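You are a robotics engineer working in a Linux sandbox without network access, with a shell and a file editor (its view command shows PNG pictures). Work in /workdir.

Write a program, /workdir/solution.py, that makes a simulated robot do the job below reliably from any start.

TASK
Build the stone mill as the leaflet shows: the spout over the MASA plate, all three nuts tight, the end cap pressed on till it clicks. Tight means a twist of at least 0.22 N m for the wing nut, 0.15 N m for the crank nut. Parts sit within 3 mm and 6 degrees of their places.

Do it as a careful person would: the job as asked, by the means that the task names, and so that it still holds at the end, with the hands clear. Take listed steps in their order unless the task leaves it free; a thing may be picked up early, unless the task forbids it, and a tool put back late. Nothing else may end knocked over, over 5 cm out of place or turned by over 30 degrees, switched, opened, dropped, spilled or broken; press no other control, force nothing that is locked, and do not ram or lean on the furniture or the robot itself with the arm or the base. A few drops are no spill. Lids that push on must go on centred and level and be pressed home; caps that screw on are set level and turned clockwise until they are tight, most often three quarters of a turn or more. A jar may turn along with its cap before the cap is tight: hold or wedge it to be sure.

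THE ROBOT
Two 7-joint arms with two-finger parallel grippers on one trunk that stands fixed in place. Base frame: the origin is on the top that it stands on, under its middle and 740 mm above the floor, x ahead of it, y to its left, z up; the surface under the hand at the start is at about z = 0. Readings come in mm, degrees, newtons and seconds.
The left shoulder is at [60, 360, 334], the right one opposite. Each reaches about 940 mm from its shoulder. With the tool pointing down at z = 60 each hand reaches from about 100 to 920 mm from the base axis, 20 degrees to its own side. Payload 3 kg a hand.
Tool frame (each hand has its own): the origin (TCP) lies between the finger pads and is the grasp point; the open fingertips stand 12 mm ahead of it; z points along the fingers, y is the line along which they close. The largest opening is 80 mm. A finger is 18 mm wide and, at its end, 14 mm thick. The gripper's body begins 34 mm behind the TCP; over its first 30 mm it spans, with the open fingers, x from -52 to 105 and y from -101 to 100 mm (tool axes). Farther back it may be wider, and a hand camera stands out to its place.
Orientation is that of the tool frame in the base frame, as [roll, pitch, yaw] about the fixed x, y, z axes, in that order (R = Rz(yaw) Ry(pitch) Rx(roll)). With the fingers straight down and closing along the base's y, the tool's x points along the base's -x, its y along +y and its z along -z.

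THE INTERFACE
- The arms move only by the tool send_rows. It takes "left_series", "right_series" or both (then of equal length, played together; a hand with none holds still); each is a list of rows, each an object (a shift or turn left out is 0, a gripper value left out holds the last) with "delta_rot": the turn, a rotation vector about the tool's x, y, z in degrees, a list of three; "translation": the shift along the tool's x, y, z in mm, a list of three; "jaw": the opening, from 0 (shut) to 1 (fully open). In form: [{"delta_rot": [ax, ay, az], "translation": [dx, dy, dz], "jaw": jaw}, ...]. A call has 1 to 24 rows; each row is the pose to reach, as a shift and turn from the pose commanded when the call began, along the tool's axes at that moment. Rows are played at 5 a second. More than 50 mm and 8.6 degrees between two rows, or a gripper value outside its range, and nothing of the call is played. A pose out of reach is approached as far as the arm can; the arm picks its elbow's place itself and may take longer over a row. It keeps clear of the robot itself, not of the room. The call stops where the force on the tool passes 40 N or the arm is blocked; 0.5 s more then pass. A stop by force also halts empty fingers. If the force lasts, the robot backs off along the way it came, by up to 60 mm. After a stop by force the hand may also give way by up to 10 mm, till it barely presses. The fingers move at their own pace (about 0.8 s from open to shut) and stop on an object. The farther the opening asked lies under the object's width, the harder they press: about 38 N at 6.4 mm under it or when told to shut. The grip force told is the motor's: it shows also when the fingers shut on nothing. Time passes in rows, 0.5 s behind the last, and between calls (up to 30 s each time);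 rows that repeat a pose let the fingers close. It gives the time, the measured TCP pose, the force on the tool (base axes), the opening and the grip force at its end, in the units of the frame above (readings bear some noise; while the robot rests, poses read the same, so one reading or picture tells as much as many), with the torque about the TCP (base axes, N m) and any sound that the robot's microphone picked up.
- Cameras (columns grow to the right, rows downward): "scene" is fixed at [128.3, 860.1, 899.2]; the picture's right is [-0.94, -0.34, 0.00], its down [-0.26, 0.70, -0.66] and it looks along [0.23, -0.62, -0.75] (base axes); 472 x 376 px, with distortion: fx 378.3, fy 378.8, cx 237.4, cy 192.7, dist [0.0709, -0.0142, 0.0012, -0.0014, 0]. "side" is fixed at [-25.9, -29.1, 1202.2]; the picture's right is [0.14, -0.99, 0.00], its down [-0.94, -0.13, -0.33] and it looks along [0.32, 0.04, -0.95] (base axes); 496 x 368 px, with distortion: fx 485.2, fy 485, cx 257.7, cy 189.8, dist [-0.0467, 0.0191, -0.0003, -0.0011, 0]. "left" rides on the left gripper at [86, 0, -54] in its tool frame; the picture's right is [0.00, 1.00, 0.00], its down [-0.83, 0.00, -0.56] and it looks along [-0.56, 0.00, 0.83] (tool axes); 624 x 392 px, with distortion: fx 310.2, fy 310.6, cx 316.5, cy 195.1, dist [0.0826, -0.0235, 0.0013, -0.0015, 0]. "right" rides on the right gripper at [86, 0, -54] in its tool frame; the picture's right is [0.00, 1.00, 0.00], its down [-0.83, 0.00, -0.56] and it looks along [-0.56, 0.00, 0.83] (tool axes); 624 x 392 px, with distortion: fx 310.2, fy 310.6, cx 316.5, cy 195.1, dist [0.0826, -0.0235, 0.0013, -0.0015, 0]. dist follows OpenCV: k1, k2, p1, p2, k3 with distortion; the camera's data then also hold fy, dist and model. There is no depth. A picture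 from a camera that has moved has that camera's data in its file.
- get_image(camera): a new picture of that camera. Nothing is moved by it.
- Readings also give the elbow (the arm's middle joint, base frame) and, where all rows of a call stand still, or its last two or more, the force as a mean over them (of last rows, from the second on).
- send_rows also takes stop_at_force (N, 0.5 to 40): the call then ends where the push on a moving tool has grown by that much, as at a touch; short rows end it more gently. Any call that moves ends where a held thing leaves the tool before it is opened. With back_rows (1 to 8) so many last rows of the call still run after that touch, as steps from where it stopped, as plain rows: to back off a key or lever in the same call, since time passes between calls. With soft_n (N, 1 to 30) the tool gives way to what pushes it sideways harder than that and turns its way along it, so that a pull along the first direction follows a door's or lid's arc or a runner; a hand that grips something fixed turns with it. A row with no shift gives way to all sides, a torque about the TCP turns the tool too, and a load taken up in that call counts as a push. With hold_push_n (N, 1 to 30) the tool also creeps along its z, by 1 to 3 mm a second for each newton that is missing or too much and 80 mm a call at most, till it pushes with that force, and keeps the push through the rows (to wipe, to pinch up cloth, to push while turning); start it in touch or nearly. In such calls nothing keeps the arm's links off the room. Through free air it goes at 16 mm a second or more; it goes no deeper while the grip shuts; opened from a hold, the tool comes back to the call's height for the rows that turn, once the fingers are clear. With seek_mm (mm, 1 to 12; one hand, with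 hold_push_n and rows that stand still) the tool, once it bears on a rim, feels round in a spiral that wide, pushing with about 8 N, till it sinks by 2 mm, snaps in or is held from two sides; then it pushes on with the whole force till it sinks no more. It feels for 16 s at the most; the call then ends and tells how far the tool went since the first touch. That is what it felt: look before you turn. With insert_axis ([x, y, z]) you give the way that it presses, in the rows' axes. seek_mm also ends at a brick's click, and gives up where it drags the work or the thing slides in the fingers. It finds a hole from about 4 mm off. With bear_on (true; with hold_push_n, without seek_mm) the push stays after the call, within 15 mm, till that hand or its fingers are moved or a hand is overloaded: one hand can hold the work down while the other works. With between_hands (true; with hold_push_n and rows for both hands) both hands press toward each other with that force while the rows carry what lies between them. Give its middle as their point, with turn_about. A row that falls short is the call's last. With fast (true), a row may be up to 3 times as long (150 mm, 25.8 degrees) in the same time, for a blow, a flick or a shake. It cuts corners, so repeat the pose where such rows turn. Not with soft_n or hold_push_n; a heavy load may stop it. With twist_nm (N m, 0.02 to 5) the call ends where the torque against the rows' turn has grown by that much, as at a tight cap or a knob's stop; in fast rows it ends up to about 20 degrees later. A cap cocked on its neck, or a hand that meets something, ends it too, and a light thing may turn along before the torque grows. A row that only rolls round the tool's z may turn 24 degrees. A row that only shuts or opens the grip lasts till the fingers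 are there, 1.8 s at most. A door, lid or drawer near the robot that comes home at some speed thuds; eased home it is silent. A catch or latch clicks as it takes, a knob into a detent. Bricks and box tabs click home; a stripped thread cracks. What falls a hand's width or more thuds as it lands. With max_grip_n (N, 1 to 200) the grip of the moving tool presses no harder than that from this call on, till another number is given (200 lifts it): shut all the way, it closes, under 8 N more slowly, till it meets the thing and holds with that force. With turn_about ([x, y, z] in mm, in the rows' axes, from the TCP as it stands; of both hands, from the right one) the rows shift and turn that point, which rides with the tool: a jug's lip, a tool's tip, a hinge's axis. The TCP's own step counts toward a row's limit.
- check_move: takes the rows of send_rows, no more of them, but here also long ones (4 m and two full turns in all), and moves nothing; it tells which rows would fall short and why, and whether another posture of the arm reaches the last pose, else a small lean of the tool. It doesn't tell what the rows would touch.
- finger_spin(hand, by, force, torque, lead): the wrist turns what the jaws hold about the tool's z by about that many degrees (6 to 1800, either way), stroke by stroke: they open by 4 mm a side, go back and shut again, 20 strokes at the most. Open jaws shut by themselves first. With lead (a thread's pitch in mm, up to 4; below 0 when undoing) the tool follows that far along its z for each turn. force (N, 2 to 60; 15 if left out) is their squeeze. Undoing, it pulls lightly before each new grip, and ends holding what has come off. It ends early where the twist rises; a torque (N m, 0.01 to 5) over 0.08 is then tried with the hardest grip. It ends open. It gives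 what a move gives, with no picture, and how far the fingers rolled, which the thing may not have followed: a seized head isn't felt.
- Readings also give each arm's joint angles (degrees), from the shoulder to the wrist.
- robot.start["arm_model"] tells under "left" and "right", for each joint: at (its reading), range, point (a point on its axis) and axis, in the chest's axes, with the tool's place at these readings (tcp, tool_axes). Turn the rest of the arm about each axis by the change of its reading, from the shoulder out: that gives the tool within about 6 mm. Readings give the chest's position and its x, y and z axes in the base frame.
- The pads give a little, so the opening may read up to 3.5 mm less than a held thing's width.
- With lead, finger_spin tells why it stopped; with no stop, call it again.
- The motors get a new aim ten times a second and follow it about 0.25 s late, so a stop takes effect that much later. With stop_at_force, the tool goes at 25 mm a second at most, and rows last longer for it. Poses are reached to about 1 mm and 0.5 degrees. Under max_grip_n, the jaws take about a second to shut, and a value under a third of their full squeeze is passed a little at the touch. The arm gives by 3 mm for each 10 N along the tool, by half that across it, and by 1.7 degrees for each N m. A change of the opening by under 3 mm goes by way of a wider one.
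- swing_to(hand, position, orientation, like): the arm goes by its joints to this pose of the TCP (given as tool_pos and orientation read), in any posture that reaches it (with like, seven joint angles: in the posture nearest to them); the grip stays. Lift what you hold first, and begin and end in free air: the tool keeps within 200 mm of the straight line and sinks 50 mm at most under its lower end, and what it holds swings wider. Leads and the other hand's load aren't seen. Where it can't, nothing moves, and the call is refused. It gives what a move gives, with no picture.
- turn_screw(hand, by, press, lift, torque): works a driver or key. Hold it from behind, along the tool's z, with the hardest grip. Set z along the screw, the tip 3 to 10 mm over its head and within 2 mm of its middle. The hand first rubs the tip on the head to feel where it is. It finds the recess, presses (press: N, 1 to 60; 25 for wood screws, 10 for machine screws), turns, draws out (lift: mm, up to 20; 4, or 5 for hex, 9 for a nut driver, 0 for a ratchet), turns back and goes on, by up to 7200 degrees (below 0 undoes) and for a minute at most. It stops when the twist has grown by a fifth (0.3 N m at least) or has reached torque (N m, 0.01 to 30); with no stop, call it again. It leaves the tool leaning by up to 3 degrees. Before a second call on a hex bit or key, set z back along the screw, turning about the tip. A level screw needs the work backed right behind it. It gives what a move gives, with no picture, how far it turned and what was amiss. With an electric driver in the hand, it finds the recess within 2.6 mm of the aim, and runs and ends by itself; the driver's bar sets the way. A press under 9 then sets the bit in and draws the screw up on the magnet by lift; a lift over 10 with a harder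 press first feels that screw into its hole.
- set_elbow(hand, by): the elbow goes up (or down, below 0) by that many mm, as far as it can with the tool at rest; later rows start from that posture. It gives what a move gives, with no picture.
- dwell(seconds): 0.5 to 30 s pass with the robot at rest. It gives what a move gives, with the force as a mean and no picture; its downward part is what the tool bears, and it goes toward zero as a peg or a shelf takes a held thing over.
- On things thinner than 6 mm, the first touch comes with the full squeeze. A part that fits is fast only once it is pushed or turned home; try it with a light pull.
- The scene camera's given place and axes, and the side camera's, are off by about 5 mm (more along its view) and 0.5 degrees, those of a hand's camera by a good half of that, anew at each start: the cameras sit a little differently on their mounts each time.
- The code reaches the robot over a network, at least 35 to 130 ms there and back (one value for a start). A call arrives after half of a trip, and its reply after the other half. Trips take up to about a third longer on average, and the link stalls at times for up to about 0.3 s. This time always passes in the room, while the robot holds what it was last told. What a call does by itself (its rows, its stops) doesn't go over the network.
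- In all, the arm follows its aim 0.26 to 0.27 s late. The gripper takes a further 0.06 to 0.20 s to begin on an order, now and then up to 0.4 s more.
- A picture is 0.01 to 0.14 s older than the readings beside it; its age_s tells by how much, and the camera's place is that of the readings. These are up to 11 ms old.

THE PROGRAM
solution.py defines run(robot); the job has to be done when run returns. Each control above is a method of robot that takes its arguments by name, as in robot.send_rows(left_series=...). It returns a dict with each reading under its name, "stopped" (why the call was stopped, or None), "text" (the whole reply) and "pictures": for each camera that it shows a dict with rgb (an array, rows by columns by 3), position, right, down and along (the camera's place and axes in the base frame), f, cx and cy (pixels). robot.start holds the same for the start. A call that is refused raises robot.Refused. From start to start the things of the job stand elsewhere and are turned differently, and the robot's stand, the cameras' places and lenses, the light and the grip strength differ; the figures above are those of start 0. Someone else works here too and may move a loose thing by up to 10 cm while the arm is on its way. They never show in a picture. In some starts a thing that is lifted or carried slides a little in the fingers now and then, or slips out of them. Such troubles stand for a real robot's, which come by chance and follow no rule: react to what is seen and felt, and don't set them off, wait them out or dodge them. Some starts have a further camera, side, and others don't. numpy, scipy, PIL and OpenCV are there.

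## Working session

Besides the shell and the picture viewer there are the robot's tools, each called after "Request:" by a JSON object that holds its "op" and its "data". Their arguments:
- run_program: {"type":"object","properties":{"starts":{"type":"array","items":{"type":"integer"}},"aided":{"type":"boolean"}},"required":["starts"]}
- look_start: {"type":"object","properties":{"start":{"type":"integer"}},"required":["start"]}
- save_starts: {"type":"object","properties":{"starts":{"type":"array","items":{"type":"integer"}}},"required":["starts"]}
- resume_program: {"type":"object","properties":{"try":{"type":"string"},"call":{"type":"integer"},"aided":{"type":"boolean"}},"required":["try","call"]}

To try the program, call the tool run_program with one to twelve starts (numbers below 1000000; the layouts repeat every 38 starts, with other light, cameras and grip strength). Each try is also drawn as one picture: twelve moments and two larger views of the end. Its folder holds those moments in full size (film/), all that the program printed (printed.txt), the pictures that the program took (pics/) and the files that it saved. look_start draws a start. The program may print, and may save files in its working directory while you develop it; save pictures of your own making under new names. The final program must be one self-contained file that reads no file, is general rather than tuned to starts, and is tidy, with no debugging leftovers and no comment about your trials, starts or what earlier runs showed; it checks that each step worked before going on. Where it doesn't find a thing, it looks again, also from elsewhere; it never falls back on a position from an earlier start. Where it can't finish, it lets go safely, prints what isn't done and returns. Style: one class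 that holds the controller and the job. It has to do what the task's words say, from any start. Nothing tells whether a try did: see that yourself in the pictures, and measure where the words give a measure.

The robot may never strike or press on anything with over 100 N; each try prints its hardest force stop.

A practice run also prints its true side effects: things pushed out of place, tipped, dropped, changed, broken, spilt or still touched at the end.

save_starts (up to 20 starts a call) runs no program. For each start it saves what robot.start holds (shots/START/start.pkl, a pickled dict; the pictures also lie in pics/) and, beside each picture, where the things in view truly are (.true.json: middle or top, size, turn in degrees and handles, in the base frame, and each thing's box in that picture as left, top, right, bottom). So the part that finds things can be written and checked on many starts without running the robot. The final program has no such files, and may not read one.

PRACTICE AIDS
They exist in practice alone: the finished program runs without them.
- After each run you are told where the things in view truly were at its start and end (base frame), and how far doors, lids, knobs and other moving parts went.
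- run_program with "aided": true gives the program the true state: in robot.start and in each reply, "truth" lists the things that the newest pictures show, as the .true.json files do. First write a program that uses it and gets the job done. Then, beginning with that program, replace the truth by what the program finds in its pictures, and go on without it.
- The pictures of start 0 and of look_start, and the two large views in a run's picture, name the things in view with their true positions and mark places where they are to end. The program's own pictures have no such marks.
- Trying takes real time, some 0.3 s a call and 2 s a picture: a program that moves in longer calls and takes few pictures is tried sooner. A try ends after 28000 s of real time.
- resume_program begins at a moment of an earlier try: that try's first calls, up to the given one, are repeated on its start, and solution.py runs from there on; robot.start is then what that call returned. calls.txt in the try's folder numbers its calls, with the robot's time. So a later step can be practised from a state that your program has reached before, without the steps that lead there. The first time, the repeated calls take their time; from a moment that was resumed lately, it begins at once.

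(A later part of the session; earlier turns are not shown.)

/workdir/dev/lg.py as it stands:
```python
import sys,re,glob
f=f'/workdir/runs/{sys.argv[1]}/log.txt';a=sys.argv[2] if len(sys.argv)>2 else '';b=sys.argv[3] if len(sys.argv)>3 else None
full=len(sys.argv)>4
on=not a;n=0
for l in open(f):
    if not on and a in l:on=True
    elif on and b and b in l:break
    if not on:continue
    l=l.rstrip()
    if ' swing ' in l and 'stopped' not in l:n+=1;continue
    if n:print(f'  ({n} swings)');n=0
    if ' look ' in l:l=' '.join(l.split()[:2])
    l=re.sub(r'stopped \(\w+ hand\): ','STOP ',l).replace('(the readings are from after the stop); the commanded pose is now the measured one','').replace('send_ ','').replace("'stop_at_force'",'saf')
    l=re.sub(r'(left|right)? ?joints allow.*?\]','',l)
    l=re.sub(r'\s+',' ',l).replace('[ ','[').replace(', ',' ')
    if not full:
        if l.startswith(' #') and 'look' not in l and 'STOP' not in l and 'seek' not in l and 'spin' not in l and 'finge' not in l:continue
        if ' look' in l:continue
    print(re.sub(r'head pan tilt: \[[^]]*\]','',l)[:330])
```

```bash
cd /workdir; grep -h "REFUSED" runs/0{16,17,18,19,20}*/log.txt | cut -c1-300 | sed 's/[0-9.]\+/N/g' | sort | uniq -c; grep -h "short\|blocked\|itself" runs/0{16,17,18,19,20}*/log.txt | sed 's/.*g[0-9.]* //' | cut -c1-260 | sed 's/[0-9.]\+/N/g' | sort | uniq -c | sort -rn | head -20; grep -h "passed 40\|passes 40\|40 N" runs/020*/log.txt | cut -c1-400
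```

```text
      2   REFUSED send_rows row N steps farther than a row can; nothing moved
     13   REFUSED swing_to it found no way there; nothing moved
     36  right hand out of reach, approached as far as the arm can: row N (row N: joint N at its end (N is at the shoulder); short by N mm and N degrees) head pan, tilt: [N, N]
     25  left hand out of reach, approached as far as the arm can: row N (row N: the arm would meet the robot's body; short by N mm and N degrees)
      8  right hand out of reach, approached as far as the arm can: row N (row N: the arm would meet the robot's body; short by N mm and N degrees) head pan, tilt: [N, N]
      8     TROUBLE the left arm fell short of its aim
      5  left hand out of reach, approached as far as the arm can: row N (row N: the arm would meet the other arm; short by N mm and N degrees) head pan, tilt: [N, N]
      4     TROUBLE the right arm fell short of its aim
      1 stopped in row N (left hand): the force on the tool passed its limit at N N (the readings are from after the stop); the commanded pose is now the measured one left hand out of reach, approached as far as the arm can: row N (row N: joint N at its end (N is at 
      1 nut RuntimeError('the left arm fell short of its aim') 
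      1 FAILED crank RuntimeError('the right arm fell short of its aim') 
      1  right hand out of reach, approached as far as the arm can: row N (row N: joint N, N at its end (N is at the shoulder); short by N mm and N degrees) head pan, tilt: [N, N]
      1  right hand out of reach, approached as far as the arm can: row N (row N: joint N, N at its end (N is at the shoulder); short by N mm and N degrees)
      1  right hand out of reach, approached as far as the arm can: row N (row N: joint N at its end (N is at the shoulder); short by N mm and N degrees)
  #117 207.1 send_ l n1 [0. 0. 0.][0. 0. 0.]  -> [385.6, 128.4, 164.2] [-180.0, 0.0, 30.3] F[-0.4, -0.3, 0.9] M[-0.03, 0.02, -0.05] o33.8 g0.0 stopped in row 1 (left hand): the force on the tool passed its limit at 40 N (the readings are from after the stop); the commanded pose is now the measured one stops so far: 1, the hardest at 40 N stopped in row 1 (left hand): the force on the tool passed i
  #118 209.1 send_ l n7 [ -0.1  -0.2 -69.7][-0. -0.  0.]  -> [385.0, 128.4, 234.4] [179.9, -0.1, 30.3] F[1.1, -0.2, 0.4] M[0.01, 0.05, 0.05] o33.8 g0.1  stops so far: 1, the hardest at 40 N
  #120 211.7 send_ l n1 [0. 0. 0.][0. 0. 0.]  -> [385.0, 128.4, 234.2] [179.9, 0.0, 30.3] F[0.2, -0.4, 0.1] M[-0.01, 0.0, 0.02] o31.8 g0.1  stops so far: 1, the hardest at 40 N
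  #121 213.0 swing l like[  36.1  -24.2   -0.6  147.9   -0.3   56.2 -114.1] q[  36.2  -24.3   -0.7  147.9   -0.4   56.2 -114. ] -> [385.2, 128.5, 305.1] [179.9, -0.1, 30.3] F[-0.1, 0.0, -0.3] M[-0.01, -0.01, 0.04] o31.8 g0.0  stops so far: 1, the hardest at 40 N
  #122 214.7 swing l like[   1.1   -6.3   17.4  149.   -14.2   40.1 -132.6] q[   1.9   -6.3   16.7  148.9  -14.4   40.5 -132.4] -> [469.3, 246.0, 191.0] [-169.6, -4.7, 17.5] F[0.0, -0.4, 0.3] M[0.0, -0.01, -0.02] o31.8 g0.0  stops so far: 1, the hardest at 40 N
  #123 216.5 swing l like[ -33.9   11.6   35.4  150.1  -28.1   23.9 -151.2] q[ -33.1   11.6   34.8  150.   -27.6   24.1 -151.5] -> [480.0, 325.5, 90.4] [-175.6, 0.9, 1.7] F[-0.3, 0.8, -0.3] M[0.01, 0.0, -0.05] o31.8 g0.1  stops so far: 1, the hardest at 40 N
  #124 217.5 swing l like[ -42.7   16.1   40.   150.4  -31.5   19.9 -155.9] q[ -42.7   16.2   40.   150.2  -31.6   20.3 -155.8] -> [480.1, 334.9, 75.8] [-179.9, 0.2, -2.0] F[-0.3, 0.2, 0.0] M[0.0, 0.05, -0.02] o31.8 g0.1  stops so far: 1, the hardest at 40 N
  #126 221.0 send_ l n12 [ 1.1  0.4 53.7][ 0.   0.1 -0.1] {'stop_at_force': 6} -> [481.4, 334.8, 21.8] [-179.9, 0.2, -2.0] F[1.3, -0.1, -0.1] M[0.0, 0.04, -0.01] o31.8 g0.0  stops so far: 1, the hardest at 40 N
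  #128 223.1 send_ l n4 [-0.6  0.1  7.5][-0.1  0.   0.1] {'stop_at_force': 5} -> [480.7, 334.2, 14.5] [-179.9, 0.2, -2.0] F[0.7, -0.4, 0.0] M[0.01, 0.02, -0.02] o31.8 g0.0  stops so far: 1, the hardest at 40 N
  #129 224.1 send_ l n1 [0. 0. 0.][0. 0. 0.]  -> [480.7, 334.2, 14.4] [-179.9, 0.2, -2.0] F[-0.3, 0.1, -0.2] M[-0.03, -0.01, -0.01] o14.9 g31.6  stops so far: 1, the hardest at 40 N
  #131 226.0 send_ l n5 [  0.   0. -60.][-0.  0.  0.]  -> [480.3, 334.1, 75.4] [-179.9, 0.2, -2.0] F[-0.2, -0.3, 0.2] M[0.01, 0.01, 0.0] o14.9 g31.9  stops so far: 1, the hardest at 40 N
  #132 228.0 swing l like[  -6.9  -11.1   17.2  155.7  -13.7   38.4 -132.4] q[  -8.2  -11.    18.5  155.6  -13.1   38.4 -133. ] -> [445.3, 315.5, 182.1] [-169.1, -4.6, 26.2] F[0.8, -0.6, -1.1] M[0.0, -0.02, 0.0] o14.9 g31.6  stops so far: 1, the hardest at 40 N
  #133 229.6 swing l like[  19.8  -31.7    0.   159.8    0.    51.8 -115.2] q[  19.9  -31.6   -0.1  159.7    0.    51.9 -115.2] -> [384.8, 242.7, 266.9] [-179.9, 0.1, 44.9] F[0.2, 0.9, 0.3] M[0.02, 0.03, -0.02] o14.9 g32.1  stops so far: 1, the hardest at 40 N
  #134 230.7 swing l like[  19.8  -22.1    0.   164.5    0.    37.6 -115.2] q[  20.2  -22.2   -0.4  164.5   -0.3   37.8 -115. ] -> [384.6, 242.9, 197.7] [180.0, 0.0, 44.9] F[0.3, 0.5, -0.2] M[0.03, -0.02, -0.01] o14.9 g32.1  stops so far: 1, the hardest at 40 N
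  #136 232.4 send_ l n1 [0.9 1.  5.8][-0.1 -0.3 -0. ]  -> [385.9, 242.9, 191.0] [179.7, 0.3, 44.9] F[0.3, -0.6, 0.7] M[0.03, 0.05, 0.03] o14.9 g32.0  stops so far: 1, the hardest at 40 N
  #138 234.2 send_ l n1 [-0.1 -0.1  7.1][ 0.  0. -0.] {'stop_at_force': 8} -> [385.8, 242.8, 184.4] [179.8, 0.4, 44.9] F[0.3, 0.6, -0.2] M[0.02, -0.01, -0.03] o14.9 g31.7  stops so far: 1, the hardest at 40 N
  #139 236.9 send_ l n10 [-0. -0.  0.][ 0. -0. -0.] {'hold_push_n': 3, 'insert_axis': [0.0045737290592684785, -0.001229176460900918, 0.9999887850009717]} -> [385.6, 242.6, 174.4] [179.7, 0.4, 44.9] F[-0.9, -0.4, -1.0] M[-0.01, 0.02, 0.02] o14.8 g31.8  stops so far: 1, the hardest at 40 N
  #140 238.5 send_ l n4 [-0.  0.  0.][ 0.   0.  83.3] {'hold_push_n': 3, 'insert_axis': [0.004573729059268441, -0.001229176460900944, 0.9999887850009723], 'twist_nm': 0.15} -> [385.6, 241.6, 173.9] [179.7, -0.2, -38.9] F[-2.9, -4.8, 2.7] M[-0.05, 0.03, 0.0] o14.8 g31.8  stops so far: 1, the hardest at 40 N
  #141 243.0 send_ l n11 [-0.1  1.6 -0. ][  -0.2    0.5 -180. ]  -> [385.1, 242.1, 172.8] [-180.0, 0.0, 141.8] F[0.0, 1.7, -0.4] M[-0.01, -0.01, -0.04] o15.0 g32.3  stops so far: 1, the hardest at 40 N
  #142 245.8 send_ l n8 [-0.  0.  0.][  0.   -0.  174.9] {'hold_push_n': 3, 'insert_axis': [0.00320214482072788, -0.0005911947147519881, 0.999994698364625], 'twist_nm': 0.15} -> [385.1, 242.0, 172.3] [-180.0, 0.0, -33.2] F[0.1, 1.0, 0.1] M[-0.05, -0.04, -0.02] o15.0 g31.6  stops so far: 1, the hardest at 40 N
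  #143 250.3 send_ l n11 [-0.  -0.  -1.1][ -0.   0. 180.]  -> [385.0, 242.0, 172.8] [179.7, 0.2, 147.0] F[1.3, 2.5, 0.0] M[0.04, -0.05, 0.0] o14.9 g32.1  stops so far: 1, the hardest at 40 N
  #144 253.1 send_ l n8 [-0.  0.  0.][  0.  -0. 180.] {'hold_push_n': 3, 'insert_axis': [0.0032420215773164085, -0.00030420180124365355, 0.9999946983646253], 'twist_nm': 0.15} -> [385.1, 242.0, 172.3] [-180.0, 0.0, -33.5] F[0.3, 0.4, 3.3] M[-0.04, -0.02, 0.0] o15.0 g32.2  stops so far: 1, the hardest at 40 N
  #145 257.7 send_ l n11 [ 0.  -0.  -0.6][  0.  -0. 180.]  -> [385.5, 241.9, 171.7] [-179.9, 0.2, 146.6] F[0.3, 0.4, -0.1] M[0.02, -0.03, 0.03] o15.2 g32.0  stops so far: 1, the hardest at 40 N
  #146 260.4 send_ l n8 [-0.  0.  0.][  0.  -0. 180.] {'hold_push_n': 3, 'insert_axis': [0.003242021577316408, -0.00030420180124365317, 0.999994698364625], 'twist_nm': 0.15} -> [384.6, 242.4, 171.3] [-180.0, -0.2, -33.5] F[-0.3, 4.5, 0.6] M[0.05, -0.04, 0.03] o15.2 g32.6  stops so far: 1, the hardest at 40 N
  #147 264.9 send_ l n11 [-0.1 -0.2 -1.2][  -0.    0. -180.]  -> [385.1, 242.1, 171.8] [-179.9, 0.2, 146.9] F[0.4, -0.2, 0.1] M[-0.03, 0.0, -0.03] o14.9 g31.7  stops so far: 1, the hardest at 40 N
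  #148 267.7 send_ l n8 [-0. -0.  0.][  0.  -0. 180.] {'hold_push_n': 3, 'insert_axis': [0.003242021577316408, -0.00030420180124365295, 0.999994698364625], 'twist_nm': 0.15} -> [385.1, 242.1, 171.4] [180.0, -0.2, -33.4] F[-0.5, 1.7, 2.9] M[0.07, -0.02, 0.05] o14.9 g32.0  stops so far: 1, the hardest at 40 N
  #149 272.5 send_ l n11 [-0.1 -0.1 -0.7][  -0.    0. -180.]  -> [385.0, 242.1, 171.1] [-180.0, 0.2, 146.7] F[0.5, -0.2, 0.4] M[0.0, -0.01, -0.02] o15.0 g32.1  stops so far: 1, the hardest at 40 N
  #150 275.3 send_ l n8 [ 0.  0. -0.][  0.  -0. 180.] {'hold_push_n': 3, 'insert_axis': [0.003242021577316408, -0.000304201801243653, 0.999994698364625], 'twist_nm': 0.15} -> [385.2, 241.9, 170.4] [180.0, -0.3, -33.7] F[-1.0, -0.2, 2.8] M[0.08, 0.02, 0.02] o14.9 g31.6  stops so far: 1, the hardest at 40 N
  #151 279.9 send_ l n11 [-0.  0. -1.][  -0.    0. -180.]  -> [384.9, 242.1, 170.7] [179.9, 0.0, 147.0] F[-1.2, -0.7, 2.0] M[-0.03, 0.02, 0.02] o14.9 g31.9  stops so far: 1, the hardest at 40 N
  #152 282.7 send_ l n8 [-0.  0. -0.][  0.  -0. 180.] {'hold_push_n': 3, 'insert_axis': [0.003242021577316408, -0.000304201801243653, 0.999994698364625], 'twist_nm': 0.15} -> [385.5, 241.7, 170.1] [179.9, -0.1, -33.5] F[-0.9, -0.5, 3.0] M[-0.04, 0.0, -0.05] o14.8 g32.4  stops so far: 1, the hardest at 40 N
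  #153 287.3 send_ l n11 [-0.   0.  -0.7][  -0.    0. -180.]  -> [384.8, 242.1, 169.6] [-179.8, 0.0, 147.0] F[-1.3, -1.6, -0.1] M[-0.01, 0.02, -0.05] o15.0 g31.6  stops so far: 1, the hardest at 40 N
  #154 290.1 send_ l n8 [-0.  0.  0.][  0.  -0. 180.] {'hold_push_n': 3, 'insert_axis': [0.003242021577316408, -0.000304201801243653, 0.999994698364625], 'twist_nm': 0.15} -> [385.2, 241.8, 169.2] [179.9, -0.3, -33.1] F[-0.9, -3.5, 2.8] M[-0.03, 0.05, 0.04] o14.9 g31.8  stops so far: 1, the hardest at 40 N
  #155 294.1 send_ l n11 [ 0.1  0.2 -1.2][  -0.    0. -180.]  -> [384.1, 242.8, 169.9] [179.8, 0.1, 146.7] F[-1.7, -2.6, -0.1] M[0.0, 0.0, 0.01] o14.8 g31.8  stops so far: 1, the hardest at 40 N
  #156 296.9 send_ l n8 [-0.  0.  0.][  0.  -0. 180.] {'hold_push_n': 3, 'insert_axis': [0.003242021577316408, -0.000304201801243653, 0.999994698364625], 'twist_nm': 0.15} -> [385.6, 241.4, 169.3] [-179.8, -0.5, -33.7] F[2.3, -0.9, 4.8] M[-0.08, 0.02, -0.03] o14.5 g32.4  stops so far: 1, the hardest at 40 N
  #157 301.4 send_ l n11 [ 0.1 -0.  -0.5][  -0.    0. -180.]  -> [384.2, 242.6, 167.7] [179.9, 0.2, 146.8] F[-0.5, -1.5, -0.3] M[-0.01, 0.0, 0.03] o15.0 g32.3  stops so far: 1, the hardest at 40 N
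  #158 304.3 send_ l n8 [0. 0. 0.][  0.  -0. 180.] {'hold_push_n': 3, 'insert_axis': [0.003242021577316408, -0.000304201801243653, 0.999994698364625], 'twist_nm': 0.15} -> [385.6, 241.8, 167.5] [179.8, -0.4, -33.8] F[3.6, -2.2, 3.6] M[-0.04, -0.1, 0.01] o15.0 g31.9  stops so far: 1, the hardest at 40 N
  #159 308.8 send_ l n11 [ 0.2 -0.  -2.1][  -0.    0. -180.]  -> [384.6, 242.0, 167.8] [179.8, 0.2, 147.0] F[0.4, -1.0, -0.3] M[-0.02, 0.02, -0.03] o14.9 g31.8  stops so far: 1, the hardest at 40 N
  #160 311.6 send_ l n8 [-0.  0.  0.][  0.  -0. 180.] {'hold_push_n': 3, 'insert_axis': [0.003242021577316408, -0.000304201801243653, 0.999994698364625], 'twist_nm': 0.15} -> [385.3, 241.9, 167.5] [179.9, -0.2, -33.7] F[4.9, -1.7, 1.1] M[-0.05, -0.01, 0.02] o15.0 g31.7  stops so far: 1, the hardest at 40 N
  #161 316.3 send_ l n11 [ 0.3 -0.1 -1.8][  -0.    0. -180.]  -> [384.7, 242.3, 167.5] [179.8, 0.2, 147.0] F[0.1, -2.3, 0.3] M[-0.02, 0.03, -0.02] o15.0 g32.4  stops so far: 1, the hardest at 40 N
  #162 319.1 send_ l n8 [-0.  0.  0.][  0.  -0. 180.] {'hold_push_n': 3, 'insert_axis': [0.003242021577316408, -0.000304201801243653, 0.999994698364625], 'twist_nm': 0.15} -> [385.5, 241.5, 167.1] [-179.9, -0.2, -33.5] F[0.4, -4.1, 3.7] M[-0.09, -0.01, -0.02] o14.9 g32.3  stops so far: 1, the hardest at 40 N
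  #163 323.8 send_ l n11 [ 0.1  0.2 -1.8][  -0.    0. -180.]  -> [384.8, 242.3, 168.2] [179.9, 0.2, 146.9] F[-0.6, 0.3, 0.2] M[0.03, 0.02, 0.02] o14.7 g32.1  stops so far: 1, the hardest at 40 N
  #164 326.1 send_ l n8 [0. 0. 0.][  0.  -0. 180.] {'hold_push_n': 3, 'insert_axis': [0.003242021577316408, -0.000304201801243653, 0.999994698364625], 'twist_nm': 0.15} -> [385.1, 242.4, 168.5] [179.7, 0.0, 32.7] F[-0.1, -0.6, 2.2] M[-0.02, 0.01, 0.04] o14.6 g32.1 stopped in row 7 (left hand): the torque grew by the amount asked; the commanded pose is now the measured one stops so far: 1, the hard
  #165 330.2 send_ l n11 [-0.4  1.1 -0.7][  -0.1    0.2 -180. ]  -> [384.7, 242.0, 167.9] [-180.0, 0.3, -147.7] F[-2.0, 2.4, -0.4] M[0.04, 0.01, 0.02] o14.7 g31.9  stops so far: 1, the hardest at 40 N
  #166 334.6 send_ l n24 [-0. -0.  0.][ 0. -0. 72.] {'hold_push_n': 3, 'insert_axis': [0.001600228270605088, 0.002835932320352817, 0.9999946983646251], 'twist_nm': 0.33} -> [385.3, 242.0, 169.0] [-179.9, 0.2, 171.5] F[0.2, 1.1, 1.2] M[-0.01, 0.04, -0.12] o15.3 g32.6 stopped in row 15 (left hand): the torque grew by the amount asked; the commanded pose is now the measured one stops so far: 1, the h
  #167 335.8 send_ l n1 [0. 0. 0.][0. 0. 0.]  -> [385.2, 242.0, 169.0] [-179.9, 0.2, 171.8] F[0.0, 0.3, 0.3] M[0.02, -0.01, 0.01] o48.0 g0.1  stops so far: 1, the hardest at 40 N
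  #168 337.6 send_ l n6 [  0.1  -0.  -40. ][-0.  -0.  -0.3]  -> [384.7, 242.2, 209.0] [-179.9, 0.3, 172.3] F[-0.9, -0.6, -0.1] M[-0.01, 0.0, -0.01] o48.0 g0.1  stops so far: 1, the hardest at 40 N
  #170 340.7 send_ l n1 [0. 0. 0.][0. 0. 0.]  -> [384.8, 242.2, 208.7] [-179.9, 0.2, 172.3] F[-1.0, -0.1, -0.4] M[0.0, 0.0, 0.0] o32.1 g0.0  stops so far: 1, the hardest at 40 N
  #171 342.6 swing l like[ 19.9 -21.4  -7.5 159.6 -12.1  38.9 -27.5] q[ 19.8 -21.2  -7.3 159.4 -11.8  39.  -27.6] -> [430.7, 282.8, 224.2] [174.2, -0.2, 130.5] F[0.0, 0.3, 0.2] M[0.03, 0.07, 0.02] o32.1 g0.0  stops so far: 1, the hardest at 40 N
  #172 344.2 swing l like[ 28.8 -18.4 -25.  155.3 -30.7  37.8 -62.6] q[ 27.5 -18.1 -23.7 155.2 -29.7  37.6 -63.5] -> [471.9, 340.4, 229.0] [171.8, -9.9, 89.8] F[-0.3, 0.4, -1.0] M[-0.01, -0.01, -0.01] o32.1 g0.0  stops so far: 1, the hardest at 40 N
  #173 345.6 swing l like[ 36.1 -16.  -39.6 151.7 -46.1  36.8 -91.7] q[ 34.4 -15.6 -37.9 151.7 -45.3  36.5 -92.7] -> [499.2, 399.2, 228.7] [-179.9, -20.0, 54.7] F[-0.1, 0.0, 0.4] M[-0.04, -0.01, 0.0] o32.1 g0.0  stops so far: 1, the hardest at 40 N
  #174 347.3 swing l like[ 34.6  17.3 -41.4 150.6 -50.3   5.3 -79.4] q[ 32.1  16.9 -39.3 150.3 -52.6   5.7 -78. ] -> [499.2, 399.6, 78.3] [-180.0, -19.9, 54.8] F[-0.1, 0.1, -0.5] M[-0.01, 0.02, 0.02] o32.1 g0.0  stops so far: 1, the hardest at 40 N
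  #176 350.8 send_ l n12 [-18.7   0.4  50.6][ 0.2 -0.  -0.6] {'stop_at_force': 6} -> [500.0, 398.8, 24.3] [-179.9, -19.9, 55.6] F[1.2, 0.2, 0.1] M[-0.03, -0.01, 0.01] o32.1 g0.0  stops so far: 1, the hardest at 40 N
  #178 352.7 send_ l n4 [-2.2 -0.2  6.7][ 0.  0. -0.] {'stop_at_force': 5} -> [499.6, 398.9, 17.6] [-179.9, -19.9, 55.6] F[0.0, -0.1, 0.3] M[-0.04, -0.02, 0.01] o32.1 g0.1  stops so far: 1, the hardest at 40 N
  #179 353.7 send_ l n1 [0. 0. 0.][0. 0. 0.]  -> [499.7, 398.9, 17.5] [-179.9, -19.9, 55.6] F[-0.2, 0.5, -0.2] M[0.01, 0.02, 0.01] o14.4 g32.3  stops so far: 1, the hardest at 40 N
< truncated lines 69-285 >
..., 0.2, -1.1] M[0.02, -0.01, 0.02] o55.3 g0.0  stops so far: 1, the hardest at 40 N
  #476 956.5 swing r like[-39.   -5.4  -2.5 118.6  11.7  77.9  32.7] q[-38.5  -5.3  -3.  118.5  11.6  77.9  32.7] -> [448.2, -654.7, 364.1] [176.8, -15.6, 102.7] F[0.5, 0.8, -0.3] M[-0.01, 0.01, -0.01] o55.3 g0.2  stops so far: 1, the hardest at 40 N
  #477 958.1 swing r like[-65. -15.   0. 115.   0.  80.  30.] q[-64.9 -14.9  -0.2 114.8   0.1  80.2  30.1] -> [261.8, -793.8, 468.5] [179.9, -0.2, 84.9] F[-0.5, -0.4, 0.1] M[0.02, 0.0, 0.04] o55.3 g0.1  stops so far: 1, the hardest at 40 N
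  #478 960.6 swing l like[ -5.2  -0.8   3.  121.8   9.6  80.9  23.1] q[-12.4  -0.9  10.1 121.9   9.8  80.6  23.1] -> [516.8, 345.3, 301.1] [179.1, -23.5, -151.0] F[-0.1, 0.6, -0.2] M[0.01, -0.02, -0.03] o41.5 g0.1  stops so far: 1, the hardest at 40 N
  #479 962.3 swing l like[ 21.5   5.6   4.4 124.8  14.   81.3  19.9] q[ 19.9   5.6   6.1 124.9  14.   81.1  20.2] -> [425.1, 129.9, 236.8] [-180.0, -34.1, -179.9] F[-0.1, -0.2, 0.1] M[-0.03, 0.01, 0.04] o41.5 g0.1  stops so far: 1, the hardest at 40 N
  #481 964.6 swing l like[ 19.6   0.6   5.9 120.1  14.   90.7  21.9] q[ 19.5   0.6   6.1 120.1  13.9  90.5  22. ] -> [425.2, 129.3, 306.3] [179.9, -34.0, -179.9] F[0.4, -1.3, 0.4] M[-0.01, -0.03, 0.01] o41.5 g0.0  stops so far: 1, the hardest at 40 N
  #482 966.1 swing l like[ 45.6 -12.2   1.4 145.5   9.8  79.8  12.2] q[ 43.7 -12.1   3.3 145.5  10.   79.9  12.1] -> [249.9, 110.3, 236.9] [179.7, -34.2, 150.1] F[-0.5, -0.2, -0.3] M[0.01, -0.01, 0.0] o41.5 g0.1  stops so far: 1, the hardest at 40 N
  #484 968.7 swing l like[ 43.6 -18.    2.9 140.1   9.7  91.2  13.4] q[ 43.1 -18.1   3.3 140.2   9.8  91.   13.4] -> [250.2, 110.7, 306.3] [179.7, -34.0, 150.3] F[-0.1, -1.2, 0.2] M[0.0, 0.03, 0.04] o41.5 g0.0  stops so far: 1, the hardest at 40 N
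  #485 971.3 swing l like[ 40.1  17.8  -4.7 104.6  -9.   89.1 -17.7] q[ 36.7  17.6  -0.9 104.8  -9.9  89.2 -16.6] -> [495.2, 89.6, 254.7] [-179.6, -33.0, 124.6] F[0.5, 0.1, 0.3] M[-0.02, -0.02, 0.03] o41.5 g0.1  stops so far: 1, the hardest at 40 N
  #486 972.2 swing l like[ 39.6  23.8  -6.   98.7 -12.2  88.8 -22.9] q[ 38.1  23.8  -4.3  98.7 -12.5  89.  -22.5] -> [534.3, 95.8, 236.7] [-179.8, -34.3, 120.1] F[0.2, 0.3, 0.5] M[-0.01, 0.0, 0.01] o41.5 g0.1  stops so far: 1, the hardest at 40 N
  #488 976.0 swing l like[ 17.2 -11.8  -2.  128.7  -5.7  96.1 -10.3] q[ 16.2 -11.9  -0.9 128.8  -5.8  96.  -10.2] -> [410.1, 286.6, 339.7] [-179.2, -33.3, 153.1] F[0.7, 0.4, -0.3] M[0.03, -0.02, 0.01] o41.5 g0.1  stops so far: 1, the hardest at 40 N
  #489 977.7 swing l like[ -0.2 -41.5   0.  153.7  -0.1 102.   -0.1] q[ -0.2 -41.8   0.  153.8  -0.2 102.    0.1] -> [254.9, 361.4, 336.5] [179.8, -34.0, -179.7] F[-0.3, 0.2, -0.3] M[0.0, 0.01, -0.02] o41.5 g0.1  stops so far: 1, the hardest at 40 N
  #491 981.7 swing l like[  5.   -6.5   4.5 131.5 -18.2  83.8 -24.1] q[  6.6  -6.3   2.9 131.3 -18.2  84.2 -23.9] -> [455.9, 356.8, 289.2] [177.3, -33.8, 140.9] F[0.4, -0.3, 0.0] M[0.04, -0.01, 0.02] o41.5 g0.0  stops so far: 1, the hardest at 40 N
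  #492 982.9 swing l like[  7.2   8.2   6.3 122.2 -25.7  76.3 -34.2] q[  8.5   8.4   4.9 122.1 -25.4  76.4 -34.4] -> [534.9, 325.4, 236.5] [-179.8, -34.2, 120.1] F[-0.9, -0.4, -0.4] M[-0.01, -0.02, -0.02] o41.5 g0.1  stops so far: 1, the hardest at 40 N
  #494 987.9 swing l like[-25.7 -11.7   0.8 144.8 -22.1  75.6 -28.8] q[-23.6 -11.5  -1.2 144.6 -22.3  75.9 -28.6] -> [341.1, 564.3, 243.7] [179.9, -34.5, 165.1] F[-0.7, -0.1, 0.7] M[0.01, 0.0, 0.02] o41.5 g0.1  stops so far: 1, the hardest at 40 N
  #495 989.8 swing l like[-37.1 -18.4  -0.6 152.4 -21.   75.3 -26.9] q[-37.4 -18.3  -0.3 152.4 -20.8  75.3 -27.2] -> [255.2, 590.9, 236.9] [-179.7, -34.2, 179.7] F[0.6, 0.6, 0.0] M[-0.01, -0.01, -0.02] o41.5 g0.1  stops so far: 1, the hardest at 40 N
  #497 994.4 swing l like[-17.4   7.4   5.1 124.9 -37.1  64.7 -51. ] q[-16.4   7.7   4.1 124.6 -37.   64.9 -51.3] -> [535.8, 556.0, 236.6] [-179.7, -34.3, 119.7] F[-0.6, 0.1, 0.6] M[-0.01, -0.02, 0.01] o41.5 g0.2  stops so far: 1, the hardest at 40 N
  #499 999.7 swing l like[ 19.1  -3.3   2.9 134.8 -40.6  53.8 -67.8] q[ 17.7  -3.4   4.2 134.9 -40.5  53.6 -67.8] -> [545.4, 244.4, 268.1] [179.9, -31.8, 64.1] F[0.0, 0.0, -0.1] M[-0.01, 0.01, 0.03] o41.5 g0.1  stops so far: 1, the hardest at 40 N
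  #500 1001.6 swing l like[ 54.7 -14.3   1.7 145.  -44.3  42.7 -84.2] q[ 53.2 -14.4   3.2 145.1 -43.8  42.6 -84.6] -> [365.6, -3.1, 294.5] [179.6, -32.5, 7.8] F[-0.8, -0.9, -0.5] M[0.0, -0.02, -0.02] o41.5 g0.1  stops so far: 1, the hardest at 40 N
  #501 1003.1 swing l like[ 78.4 -21.7   0.9 151.8 -46.7  35.3 -95.2] q[ 76.6 -21.8   2.5 152.  -45.9  34.8 -95.9] -> [179.7, -78.9, 307.6] [179.9, -34.3, -30.1] F[0.3, -0.3, -0.4] M[0.0, 0.02, 0.0] o41.5 g0.1  stops so far: 1, the hardest at 40 N
  #502 1004.2 swing l like[ 75.2 -12.6   1.7 153.2 -60.5  27.7 -80.9] q[ 71.2 -12.5   5.7 153.2 -59.3  27.  -81.7] -> [179.2, -79.4, 236.8] [180.0, -34.1, -29.9] F[0.5, 0.8, 0.0] M[0.02, 0.02, -0.04] o41.5 g0.0  stops so far: 1, the hardest at 40 N
  #504 1009.7 swing l like[  60.6    6.9  -13.3  135.2  -46.6    9.5 -117.7] q[  55.3    6.8   -8.2  135.   -48.2    9.7 -116.8] -> [430.3, -93.2, 236.8] [178.5, -32.7, -29.5] F[-0.8, -0.4, 0.7] M[-0.03, -0.01, 0.0] o41.5 g0.0  stops so far: 1, the hardest at 40 N
  #505 1010.6 swing l like[  58.8   10.1  -16.5  132.2  -44.5    6.6 -123.7] q[  55.1   10.   -12.7  131.8  -45.     7.5 -123.5] -> [480.0, -78.9, 237.2] [-179.9, -33.9, -30.0] F[-0.2, 0.1, 0.7] M[-0.01, -0.04, 0.02] o41.5 g0.1  stops so far: 1, the hardest at 40 N
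  #507 1015.9 swing l like[  50.5    1.9   -5.6  131.5  -31.5   15.9 -136.9] q[  51.9    2.    -7.1  131.5  -31.5   15.8 -137. ] -> [480.6, -78.7, 306.5] [-179.9, -33.9, -30.0] F[0.6, 0.5, 0.1] M[-0.03, 0.0, -0.02] o41.5 g0.1  stops so far: 1, the hardest at 40 N
  #508 1018.5 swing l like[  -8.    -6.7   -3.5  123.   -15.3   48.7 -128.3] q[  -5.1   -6.7   -6.2  123.   -16.    48.9 -127.7] -> [609.0, 498.2, 386.4] [177.4, -19.2, 55.2] F[-0.2, -0.2, -0.1] M[-0.01, -0.03, -0.05] o41.5 g0.0  stops so far: 1, the hardest at 40 N
  #509 1020.8 swing l like[ -65.  -15.    0.  115.    0.   80. -120.] q[ -62.3  -15.2   -2.3  115.2   -0.6   79.9 -119.3] -> [261.9, 793.0, 467.7] [179.9, 0.0, 125.2] F[0.5, -0.1, -0.1] M[0.03, 0.01, -0.02] o41.5 g0.0  stops so far: 1, the hardest at 40 N
  #510 1023.4 swing r like[ -3.3 -37.9  -0.  148.7   2.8  99.    8.3] q[ -3.3 -37.9   0.2 148.7   2.7  99.2   8.2] -> [292.0, -362.4, 351.6] [-178.0, -30.0, 167.8] F[-0.6, -0.6, -0.3] M[0.01, 0.0, -0.01] o55.3 g0.1  stops so far: 1, the hardest at 40 N
  #511 1024.4 swing r like[  5.5 -41.2   0.  153.6   3.2 101.7   5.2] q[  5.2 -41.3   0.2 153.5   3.2 101.9   5. ] -> [255.0, -329.3, 336.3] [-179.9, -34.2, -180.0] F[-1.2, -0.7, 0.0] M[-0.01, -0.03, -0.05] o55.3 g0.1  stops so far: 1, the hardest at 40 N
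  #513 1030.5 swing r like[ -1.5  -7.   -4.1 132.5  20.1  82.7  27.2] q[ -2.3  -6.9  -3.3 132.3  20.1  82.8  26.9] -> [456.1, -331.2, 288.3] [177.3, -33.9, 140.8] F[0.3, 0.6, -0.7] M[0.01, -0.02, 0.02] o55.3 g0.1  stops so far: 1, the hardest at 40 N
  #514 1031.7 swing r like[ -4.3   7.2  -5.8 123.7  27.2  74.7  36.4] q[ -4.6   7.6  -5.6 123.3  27.2  75.1  36.6] -> [535.6, -364.0, 236.9] [-179.7, -34.5, 119.7] F[0.0, 0.0, -0.6] M[-0.01, 0.01, 0.01] o55.3 g0.2  stops so far: 1, the hardest at 40 N
  #516 1039.3 swing r like[  0.  -15.    0.  115.    0.   80.   36.6] q[ -0.1 -15.2   0.2 115.1  -0.1  79.9  36.4] -> [538.0, -359.7, 468.4] [-180.0, 0.2, 143.7] F[0.1, -0.4, -0.4] M[0.0, -0.01, -0.02] o55.3 g0.1  stops so far: 1, the hardest at 40 N
  #517 1041.0 swing r like[27.8 19.6  8.2 95.3 14.2 83.7 40.4] q[27.4 19.8  8.8 95.1 13.9 83.8 40.7] -> [508.4, 22.6, 301.6] [-179.6, -24.7, 171.6] F[-0.7, -0.1, 0.5] M[-0.01, -0.05, 0.0] o55.3 g0.1  stops so far: 1, the hardest at 40 N
  #518 1042.3 swing r like[37.1 31.2 10.9 88.8 19.  85.  41.7] q[36.3 31.3 11.9 88.9 18.4 84.7 42. ] -> [424.7, 130.7, 236.7] [-179.9, -34.0, -179.9] F[-0.6, 0.1, 0.2] M[-0.01, -0.02, 0.02] o55.3 g0.1  stops so far: 1, the hardest at 40 N
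  #520 1045.5 swing r like[ 46.7   1.3   9.6 123.5  36.9  65.8  62.6] q[ 44.9   1.2  11.3 123.6  36.9  65.8  62.8] -> [270.9, 121.2, 302.6] [179.8, -33.8, 154.8] F[-0.5, -0.1, -0.7] M[-0.02, 0.01, 0.01] o55.3 g0.1  stops so far: 1, the hardest at 40 N
  #521 1046.4 swing r like[ 48.4  -3.7   9.2 129.3  40.   62.7  66.1] q[ 45.5  -3.7  12.1 129.2  40.1  62.9  66. ] -> [249.9, 110.5, 306.4] [-179.8, -34.3, 149.8] F[-0.7, 0.0, -0.5] M[-0.04, 0.0, -0.02] o55.3 g0.0  stops so far: 1, the hardest at 40 N
  #522 1047.4 swing r like[ 49.    2.6   9.8 132.5  43.   54.6  60.2] q[ 45.7   2.7  13.  132.3  42.8  54.8  60.3] -> [250.6, 110.5, 237.0] [-179.7, -34.4, 149.9] F[-0.6, 0.0, 0.3] M[-0.05, -0.03, 0.02] o55.3 g0.0  stops so far: 1, the hardest at 40 N
  #524 1051.1 swing r like[ 19.8  19.8  18.3 100.9  32.6  60.1  80.4] q[ 20.1  19.9  18.  100.8  32.6  60.1  80.4] -> [535.4, 95.4, 306.5] [180.0, -34.2, 120.0] F[0.3, -0.1, 0.9] M[-0.04, -0.01, 0.0] o55.3 g0.0  stops so far: 1, the hardest at 40 N
  #525 1052.2 swing r like[ 20.3  24.8  18.5 104.   33.7  53.   76.1] q[ 20.6  24.7  18.1 104.   33.9  53.   75.9] -> [535.1, 95.6, 237.0] [179.9, -34.2, 120.0] F[0.2, 0.3, -0.3] M[0.03, 0.01, 0.01] o55.3 g0.1  stops so far: 1, the hardest at 40 N
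  #527 1055.8 swing r like[  2.9  -9.3   2.6 113.4   4.8  76.1  75.9] q[  4.9  -9.2   0.6 113.4   4.9  76.1  75.7] -> [566.4, -296.4, 438.7] [179.2, -4.6, 108.6] F[0.6, -0.1, 0.0] M[0.02, -0.03, -0.02] o55.3 g0.1  stops so far: 1, the hardest at 40 N
  #528 1056.9 swing r like[  0.  -15.    0.  115.    0.   80.   75.9] q[  1.7 -14.9  -1.5 114.8  -0.4  80.1  76.2] -> [538.5, -360.1, 468.7] [180.0, 0.0, 104.2] F[0.6, 1.1, 0.4] M[-0.03, -0.02, 0.02] o55.3 g0.1  stops so far: 1, the hardest at 40 N
  #529 1059.7 swing r like[-65. -15.   0. 115.   0.  80.  30.] q[-65.8 -15.    0.6 115.    0.4  80.1  29.7] -> [261.8, -793.5, 468.5] [179.8, -0.1, 85.0] F[-0.4, -0.9, 0.2] M[-0.04, 0.0, -0.01] o55.3 g0.1  stops so far: 1, the hardest at 40 N
  #530 1062.6 swing l like[-15.6 -34.9  -0.6 144.1  -0.3  96.5 -29.9] q[-15.  -35.   -1.  144.1  -0.6  96.4 -29.7] -> [315.6, 434.7, 367.4] [-166.7, -22.0, 163.3] F[-0.4, -0.1, 0.6] M[0.0, -0.01, 0.02] o41.5 g0.2  stops so far: 1, the hardest at 40 N
  #531 1064.1 swing l like[ -0.2 -41.5   0.  153.7  -0.1 102.   -0.1] q[ -0.4 -41.4   0.1 153.7   0.  102.   -0.1] -> [255.3, 360.9, 335.5] [-180.0, -34.3, -179.9] F[-0.5, 0.0, -0.9] M[-0.02, -0.06, 0.01] o41.5 g0.0  stops so far: 1, the hardest at 40 N
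  #533 1068.6 swing l like[  4.9  -6.4   4.5 131.5 -18.2  83.8 -24.2] q[  6.3  -6.6   3.2 131.7 -18.4  83.7 -24.1] -> [455.2, 357.4, 288.6] [177.1, -33.5, 140.6] F[0.3, 0.0, -0.1] M[0.01, -0.01, -0.01] o41.5 g0.1  stops so far: 1, the hardest at 40 N
  #534 1069.8 swing l like[  7.2   8.2   6.3 122.2 -25.7  76.3 -34.2] q[  8.2   8.1   5.2 122.3 -25.5  76.2 -34.4] -> [534.2, 325.8, 237.1] [-179.9, -34.2, 120.0] F[-0.9, -0.2, -0.3] M[0.01, -0.03, 0.01] o41.5 g0.0  stops so far: 1, the hardest at 40 N
  #536 1074.9 swing l like[-25.8 -11.7   0.9 144.9 -22.1  75.5 -28.8] q[-24.1 -11.7  -0.6 144.8 -22.3  75.6 -28.4] -> [340.8, 563.7, 243.9] [179.5, -34.5, 165.2] F[-0.1, 0.8, 0.3] M[-0.03, -0.01, -0.02] o41.5 g0.0  stops so far: 1, the hardest at 40 N
  #537 1076.0 swing l like[-37.1 -18.4  -0.6 152.4 -21.   75.3 -26.9] q[-37.1 -18.3  -0.6 152.3 -20.8  75.4 -26.8] -> [255.7, 590.7, 237.2] [-179.9, -34.2, -179.8] F[-0.3, -0.7, -0.1] M[0.01, 0.0, 0.01] o41.5 g0.0  stops so far: 1, the hardest at 40 N
  #539 1082.1 swing l like[-17.4   7.4   5.1 124.9 -37.1  64.7 -51. ] q[-22.4   7.5  10.2 125.  -37.9  65.1 -50.3] -> [534.3, 555.6, 236.9] [179.9, -34.4, 120.1] F[0.0, 0.6, 0.1] M[0.03, -0.02, 0.0] o41.5 g0.0  stops so far: 1, the hardest at 40 N
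  #541 1087.5 swing l like[ -1.8   1.5   9.  125.7 -15.9  67.5 -15. ] q[-11.4   1.6  18.7 125.8 -16.2  67.7 -14.9] -> [543.2, 342.8, 262.5] [171.7, -18.4, 151.0] F[-0.3, -0.1, 0.1] M[-0.02, -0.04, 0.01] o41.5 g0.1  stops so far: 1, the hardest at 40 N
  #542 1089.1 swing l like[ 18.7  -4.4   7.8 126.5   6.   70.   20.3] q[ 16.7  -4.5   9.9 126.5   6.2  70.1  20.2] -> [473.0, 134.4, 301.1] [-180.0, -13.0, 176.4] F[0.5, 0.5, -0.8] M[0.01, 0.02, 0.06] o41.5 g0.1  stops so far: 1, the hardest at 40 N
  #543 1091.8 swing l like[ 47.8 -12.9   6.1 127.5  37.1  73.5  70.2] q[ 46.9 -13.    7.  127.6  37.3  73.5  70. ] -> [250.1, -78.2, 387.5] [-179.8, -34.2, -150.1] F[-0.3, 0.3, 0.7] M[-0.03, 0.02, -0.03] o41.5 g0.1  stops so far: 1, the hardest at 40 N
  #544 1093.1 swing l like[ 49.1  -1.5   7.6 137.3  43.3  55.4  57.8] q[ 47.4  -1.4   9.3 137.2  43.3  55.4  57.8] -> [250.4, -79.0, 236.7] [-180.0, -34.2, -149.9] F[1.1, -0.5, -0.2] M[-0.02, 0.02, -0.02] o41.5 g0.0  stops so far: 1, the hardest at 40 N
  #546 1099.5 swing l like[ 18.2  21.8  17.8 108.   35.1  53.7  72.8] q[ 18.5  21.6  17.5 108.1  35.3  53.7  72.6] -> [535.0, -64.0, 237.7] [-179.8, -34.2, -120.1] F[0.1, 0.0, -0.3] M[-0.02, -0.04, 0.01] o41.5 g0.0  stops so far: 1, the hardest at 40 N
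  #548 1106.0 swing l like[  1.4 -12.2   1.3 114.5   2.7  78.   72.6] q[  2.6 -12.    0.3 114.2   2.5  78.2  72.8] -> [553.4, 326.6, 451.8] [-179.7, -2.4, -109.6] F[-1.2, -0.7, 0.2] M[0.0, -0.02, -0.01] o41.5 g0.0  stops so far: 1, the hardest at 40 N
  #549 1107.7 swing l like[  0.  -15.    0.  115.    0.   80.   72.6] q[  0.9 -15.   -0.7 114.9  -0.3  80.2  72.9] -> [538.2, 359.7, 468.2] [179.8, 0.1, -107.4] F[0.3, 0.1, 0.0] M[0.02, -0.01, 0.02] o41.5 g0.1  stops so far: 1, the hardest at 40 N
  #550 1110.3 swing l like[-65. -15.   0. 115.   0.  80.  30.] q[-65.1 -15.1   0.  115.    0.1  80.1  29.7] -> [261.2, 793.0, 468.5] [-180.0, -0.1, -85.2] F[0.2, 0.6, -0.8] M[-0.01, -0.04, -0.02] o41.5 g0.0  stops so far: 1, the hardest at 40 N
  #551 1112.8 swing r like[ -3.4 -37.9   0.1 148.7   2.8  99.    8.2] q[ -3.3 -38.2   0.1 148.9   2.7  98.9   8.3] -> [292.4, -362.6, 351.4] [-178.1, -29.7, 167.7] F[0.7, -0.4, -1.0] M[-0.01, -0.02, -0.01] o55.3 g0.0  stops so far: 1, the hardest at 40 N
  #552 1113.8 swing r like[  5.5 -41.2   0.  153.6   3.2 101.7   5.2] q[  5.4 -41.3   0.2 153.6   3.1 101.7   5.2] -> [255.3, -329.2, 336.3] [-179.8, -34.1, 179.9] F[1.1, -0.5, -0.6] M[0.0, 0.03, 0.0] o55.3 g0.1  stops so far: 1, the hardest at 40 N
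  #554 1120.4 swing r like[ -1.5  -7.   -4.1 132.5  20.1  82.6  27.2] q[ -2.1  -6.9  -3.4 132.4  20.2  82.6  27.2] -> [456.0, -330.5, 287.8] [177.4, -33.9, 140.6] F[-0.2, -0.2, 0.1] M[-0.01, 0.05, 0.01] o55.3 g0.1  stops so far: 1, the hardest at 40 N
  #555 1121.6 swing r like[ -4.3   7.2  -5.8 123.7  27.2  74.7  36.4] q[ -4.5   7.4  -5.7 123.6  27.   74.8  36.4] -> [535.0, -364.4, 236.4] [-179.8, -34.2, 120.1] F[0.8, 0.1, -0.4] M[0.01, 0.03, -0.01] o55.3 g0.1  stops so far: 1, the hardest at 40 N
```

```bash
cd /workdir; sed -i 's/    l=re.sub(r.(left|right)? ?joints allow/    l=re.sub(r"stops so far: .*? N","",l)\n&/' dev/lg.py; python3 dev/lg.py 020_start20 "PART bush" "CHECKPOINT bush" full | cut -c1-230 | tail -22; grep -h "would meet" runs/0{16,17,18,19,20}*/log.txt | sed 's/ F\[.*(row/ (row/; s/n[0-9]* \[.*-> //' | cut -c1-170 | awk 'NR%3==1'
```

```text
 mate [0.05 0.01 3.66 -0.23 0.18 9.48] 0.59
 TRUE bush: true-bel[1.4 -1.6 0.5] @[1.3 -0.9 215. ] yaw165/165.1 tilt0/0.2 z[204.0 226.0] | spindle: true-bel[0. -1.3 0.3] @[0.3 -0.9 99. ] yaw-170/9.4 tilt0/0.3 z[4.0 195.0]
 #109 189.8 l n1 [0.7 -0.2 6.9][0. 0.1 -0. ] {saf: 8} -> [385.5 129.7 220.6] [179.8 -0.1 30.2] F[-1.2 -0.5 0.0] M[-0.01 -0.01 -0.02] o26.7 g31.6
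 #110 194.3 l n20 [0. 0. 0.][0. -0. -0.] {'hold_push_n': 4 'insert_axis': [-0.00442466171575943 -0.003578095323988087 0.9999838096702132]} -> [386.1 130.1 189.8] [179.9 -0.1 30.2] F[0.8 -0.7 -0.5] M[0.02 0.0 0.01] o26.7 g32.3
 felt 0 25.73 [0.0 0.0 0.0] [0.8 -0.7 0.0]
 #111 198.7 l n19 [-0.1 0.1 0. ][0. -0. -0.] {'hold_push_n': 4 'insert_axis': [-0.0044246617157594394 -0.0035780953239881053 0.9999838096702134]} -> [386.2 129.8 175.8] [179.9 -0.1 30.2] F[-0.5 0.8 3.5] M[0.06 0.02 0.0] o26.7 g32.
 felt 0 11.73 [0.0 0.0 0.0] [-0.5 0.8 4.0]
 #112 199.7 l n2 [0.2 0.3 -3. ][-0. -0. 0.] -> [386.0 130.1 177.8] [179.8 -0.1 30.2] F[0.3 0.1 -1.5] M[-0.01 0.02 -0.03] o26.7 g31.9
 #113 201.7 l n7 [-0.1 0.1 -0. ][-0. -0. -0.] {'hold_push_n': 4 'insert_axis': [-0.004424661715759439 -0.0035780953239881045 0.9999838096702134]} -> [386.2 129.9 175.8] [179.9 -0.1 30.2] F[-1.7 0.6 4.3] M[0.04 0.0 0.01] o26.7 g32.
 felt 1 11.73 [0.71 0.52 0.0] [-1.7 0.6 4.8]
 #114 202.6 l n2 [-1.3 0.5 -3. ][-0. -0. 0.] -> [385.3 128.8 176.7] [179.9 -0.1 30.2] F[0.1 -1.6 -0.3] M[-0.02 0.01 0.01] o26.7 g31.6
 #115 204.6 l n7 [-0.1 0.1 -0. ][-0. -0. -0.] {'hold_push_n': 4 'insert_axis': [-0.004424661715759439 -0.0035780953239881045 0.9999838096702134]} -> [385.5 128.7 167.0] [179.9 -0.1 30.2] F[0.5 -0.3 -1.0] M[-0.02 0.03 -0.01] o26.7 
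 felt 2 2.93 [-0.3 -0.64 0.0] [0.5 -0.3 -0.5]
 #116 206.2 l n4 [0. 0. 0.][0. -0. -0.] {'hold_push_n': 4 'insert_axis': [-0.0044246617157594394 -0.0035780953239881053 0.9999838096702134]} -> [385.5 128.6 164.0] [-180.0 -0.1 30.2] F[-1.0 0.1 3.0] M[0.08 0.06 -0.02] o26.7 g31.8
 felt 0 -0.07 [-0.3 -0.64 0.0] [-1.0 0.1 3.5]
 seated at [-0.05 -0.6 139.93 0.36 -0.1 165.17]
 #117 207.1 l n1 [0. 0. 0.][0. 0. 0.] -> [385.6 128.4 164.2] [-180.0 0.0 30.3] F[-0.4 -0.3 0.9] M[-0.03 0.02 -0.05] o33.8 g0.0 stopped in row 1 (left hand): the force on the tool passed its limit at 40 N stopped in row 1 (left han
 #118 209.1 l n7 [-0.1 -0.2 -69.7][-0. -0. 0.] -> [385.0 128.4 234.4] [179.9 -0.1 30.3] F[1.1 -0.2 0.4] M[0.01 0.05 0.05] o33.8 g0.1 
#119 look
 drift [0.58 -2.42 0.77 -0.08 -0.04 0.03] 0.61
 lies at [0.82 -0.28 139.91 0.24 -0.12 165.0] [-0.86 0.06 -0.09 -0.06 -0.18 -0.0] 0.78
 TRUE bush: true-bel[0.5 -1.6 0.1] @[1.3 -1.9 151. ] yaw164/164.9 tilt0/0.2 z[140.0 162.0] | spindle: true-bel[1. -1.3 0.3] @[1.3 -0.9 99. ] yaw-170/9.4 tilt0/0.3 z[4.0 195.0]
  #51 119.9 send_ l [301.6, -340.9, 154.4] [-177.6, 22.0, 142.9] (row 22: the arm would meet the other arm; short by 9.0 mm and 1.0 degrees) head pan, tilt: [7.7, 64.2]
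  #54 122.5 send_ l [301.6, -340.9, 154.5] [-177.6, 22.0, 142.9] (row 1: the arm would meet the other arm; short by 8.0 mm and 0.0 degrees) head pan, tilt: [7.7, 64.2]
  #165 337.5 send_ l [378.8, 243.9, 148.4] [179.7, 0.2, -33.5] (row 6: the arm would meet the robot's body; short by 0.0 mm and 16.0 degrees)
  #171 357.3 send_ l [378.6, 243.8, 138.7] [-180.0, 0.2, -32.9] (row 5: the arm would meet the robot's body; short by 0.0 mm and 19.0 degrees)
  #177 377.3 send_ l [378.7, 243.5, 138.8] [179.6, 0.2, -32.8] (row 5: the arm would meet the robot's body; short by 0.0 mm and 19.0 degrees)
  #183 399.1 send_ l [379.3, 243.3, 138.7] [-180.0, 0.2, -33.0] (row 6: the arm would meet the robot's body; short by 0.0 mm and 18.0 degrees)
  #189 420.8 send_ l [379.3, 244.0, 138.8] [179.9, -0.1, -32.8] (row 6: the arm would meet the robot's body; short by 0.0 mm and 18.0 degrees)
  #195 442.7 send_ l [379.3, 244.0, 138.8] [179.9, 0.3, -32.9] (row 6: the arm would meet the robot's body; short by 0.0 mm and 18.0 degrees)
  #198 445.2 send_ l [379.3, 243.9, 138.8] [-180.0, 0.4, -33.0] (row 1: the arm would meet the robot's body; short by 5.0 mm and 0.0 degrees)
  #201 447.6 send_ l [379.3, 243.9, 138.8] [-180.0, 0.4, -33.0] (row 1: the arm would meet the robot's body; short by 5.0 mm and 0.0 degrees)
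  #425 859.2 send_ r [162.1, -288.8, 144.0] [178.3, -54.3, -159.8] (row 18: the arm would meet the robot's body; short by 6.0 mm and 1.0 degrees) head pan, tilt: [6.5, 62
  #431 870.4 send_ r [161.2, -289.1, 144.1] [179.2, -54.4, -160.5] (row 1: the arm would meet the robot's body; short by 4.0 mm and 1.0 degrees) head pan, tilt: [6.5, 62.
  #437 889.1 send_ r [161.2, -289.1, 144.1] [179.2, -54.4, -160.5] (row 7: the arm would meet the robot's body; short by 3.0 mm and 1.0 degrees) head pan, tilt: [6.5, 62.
```

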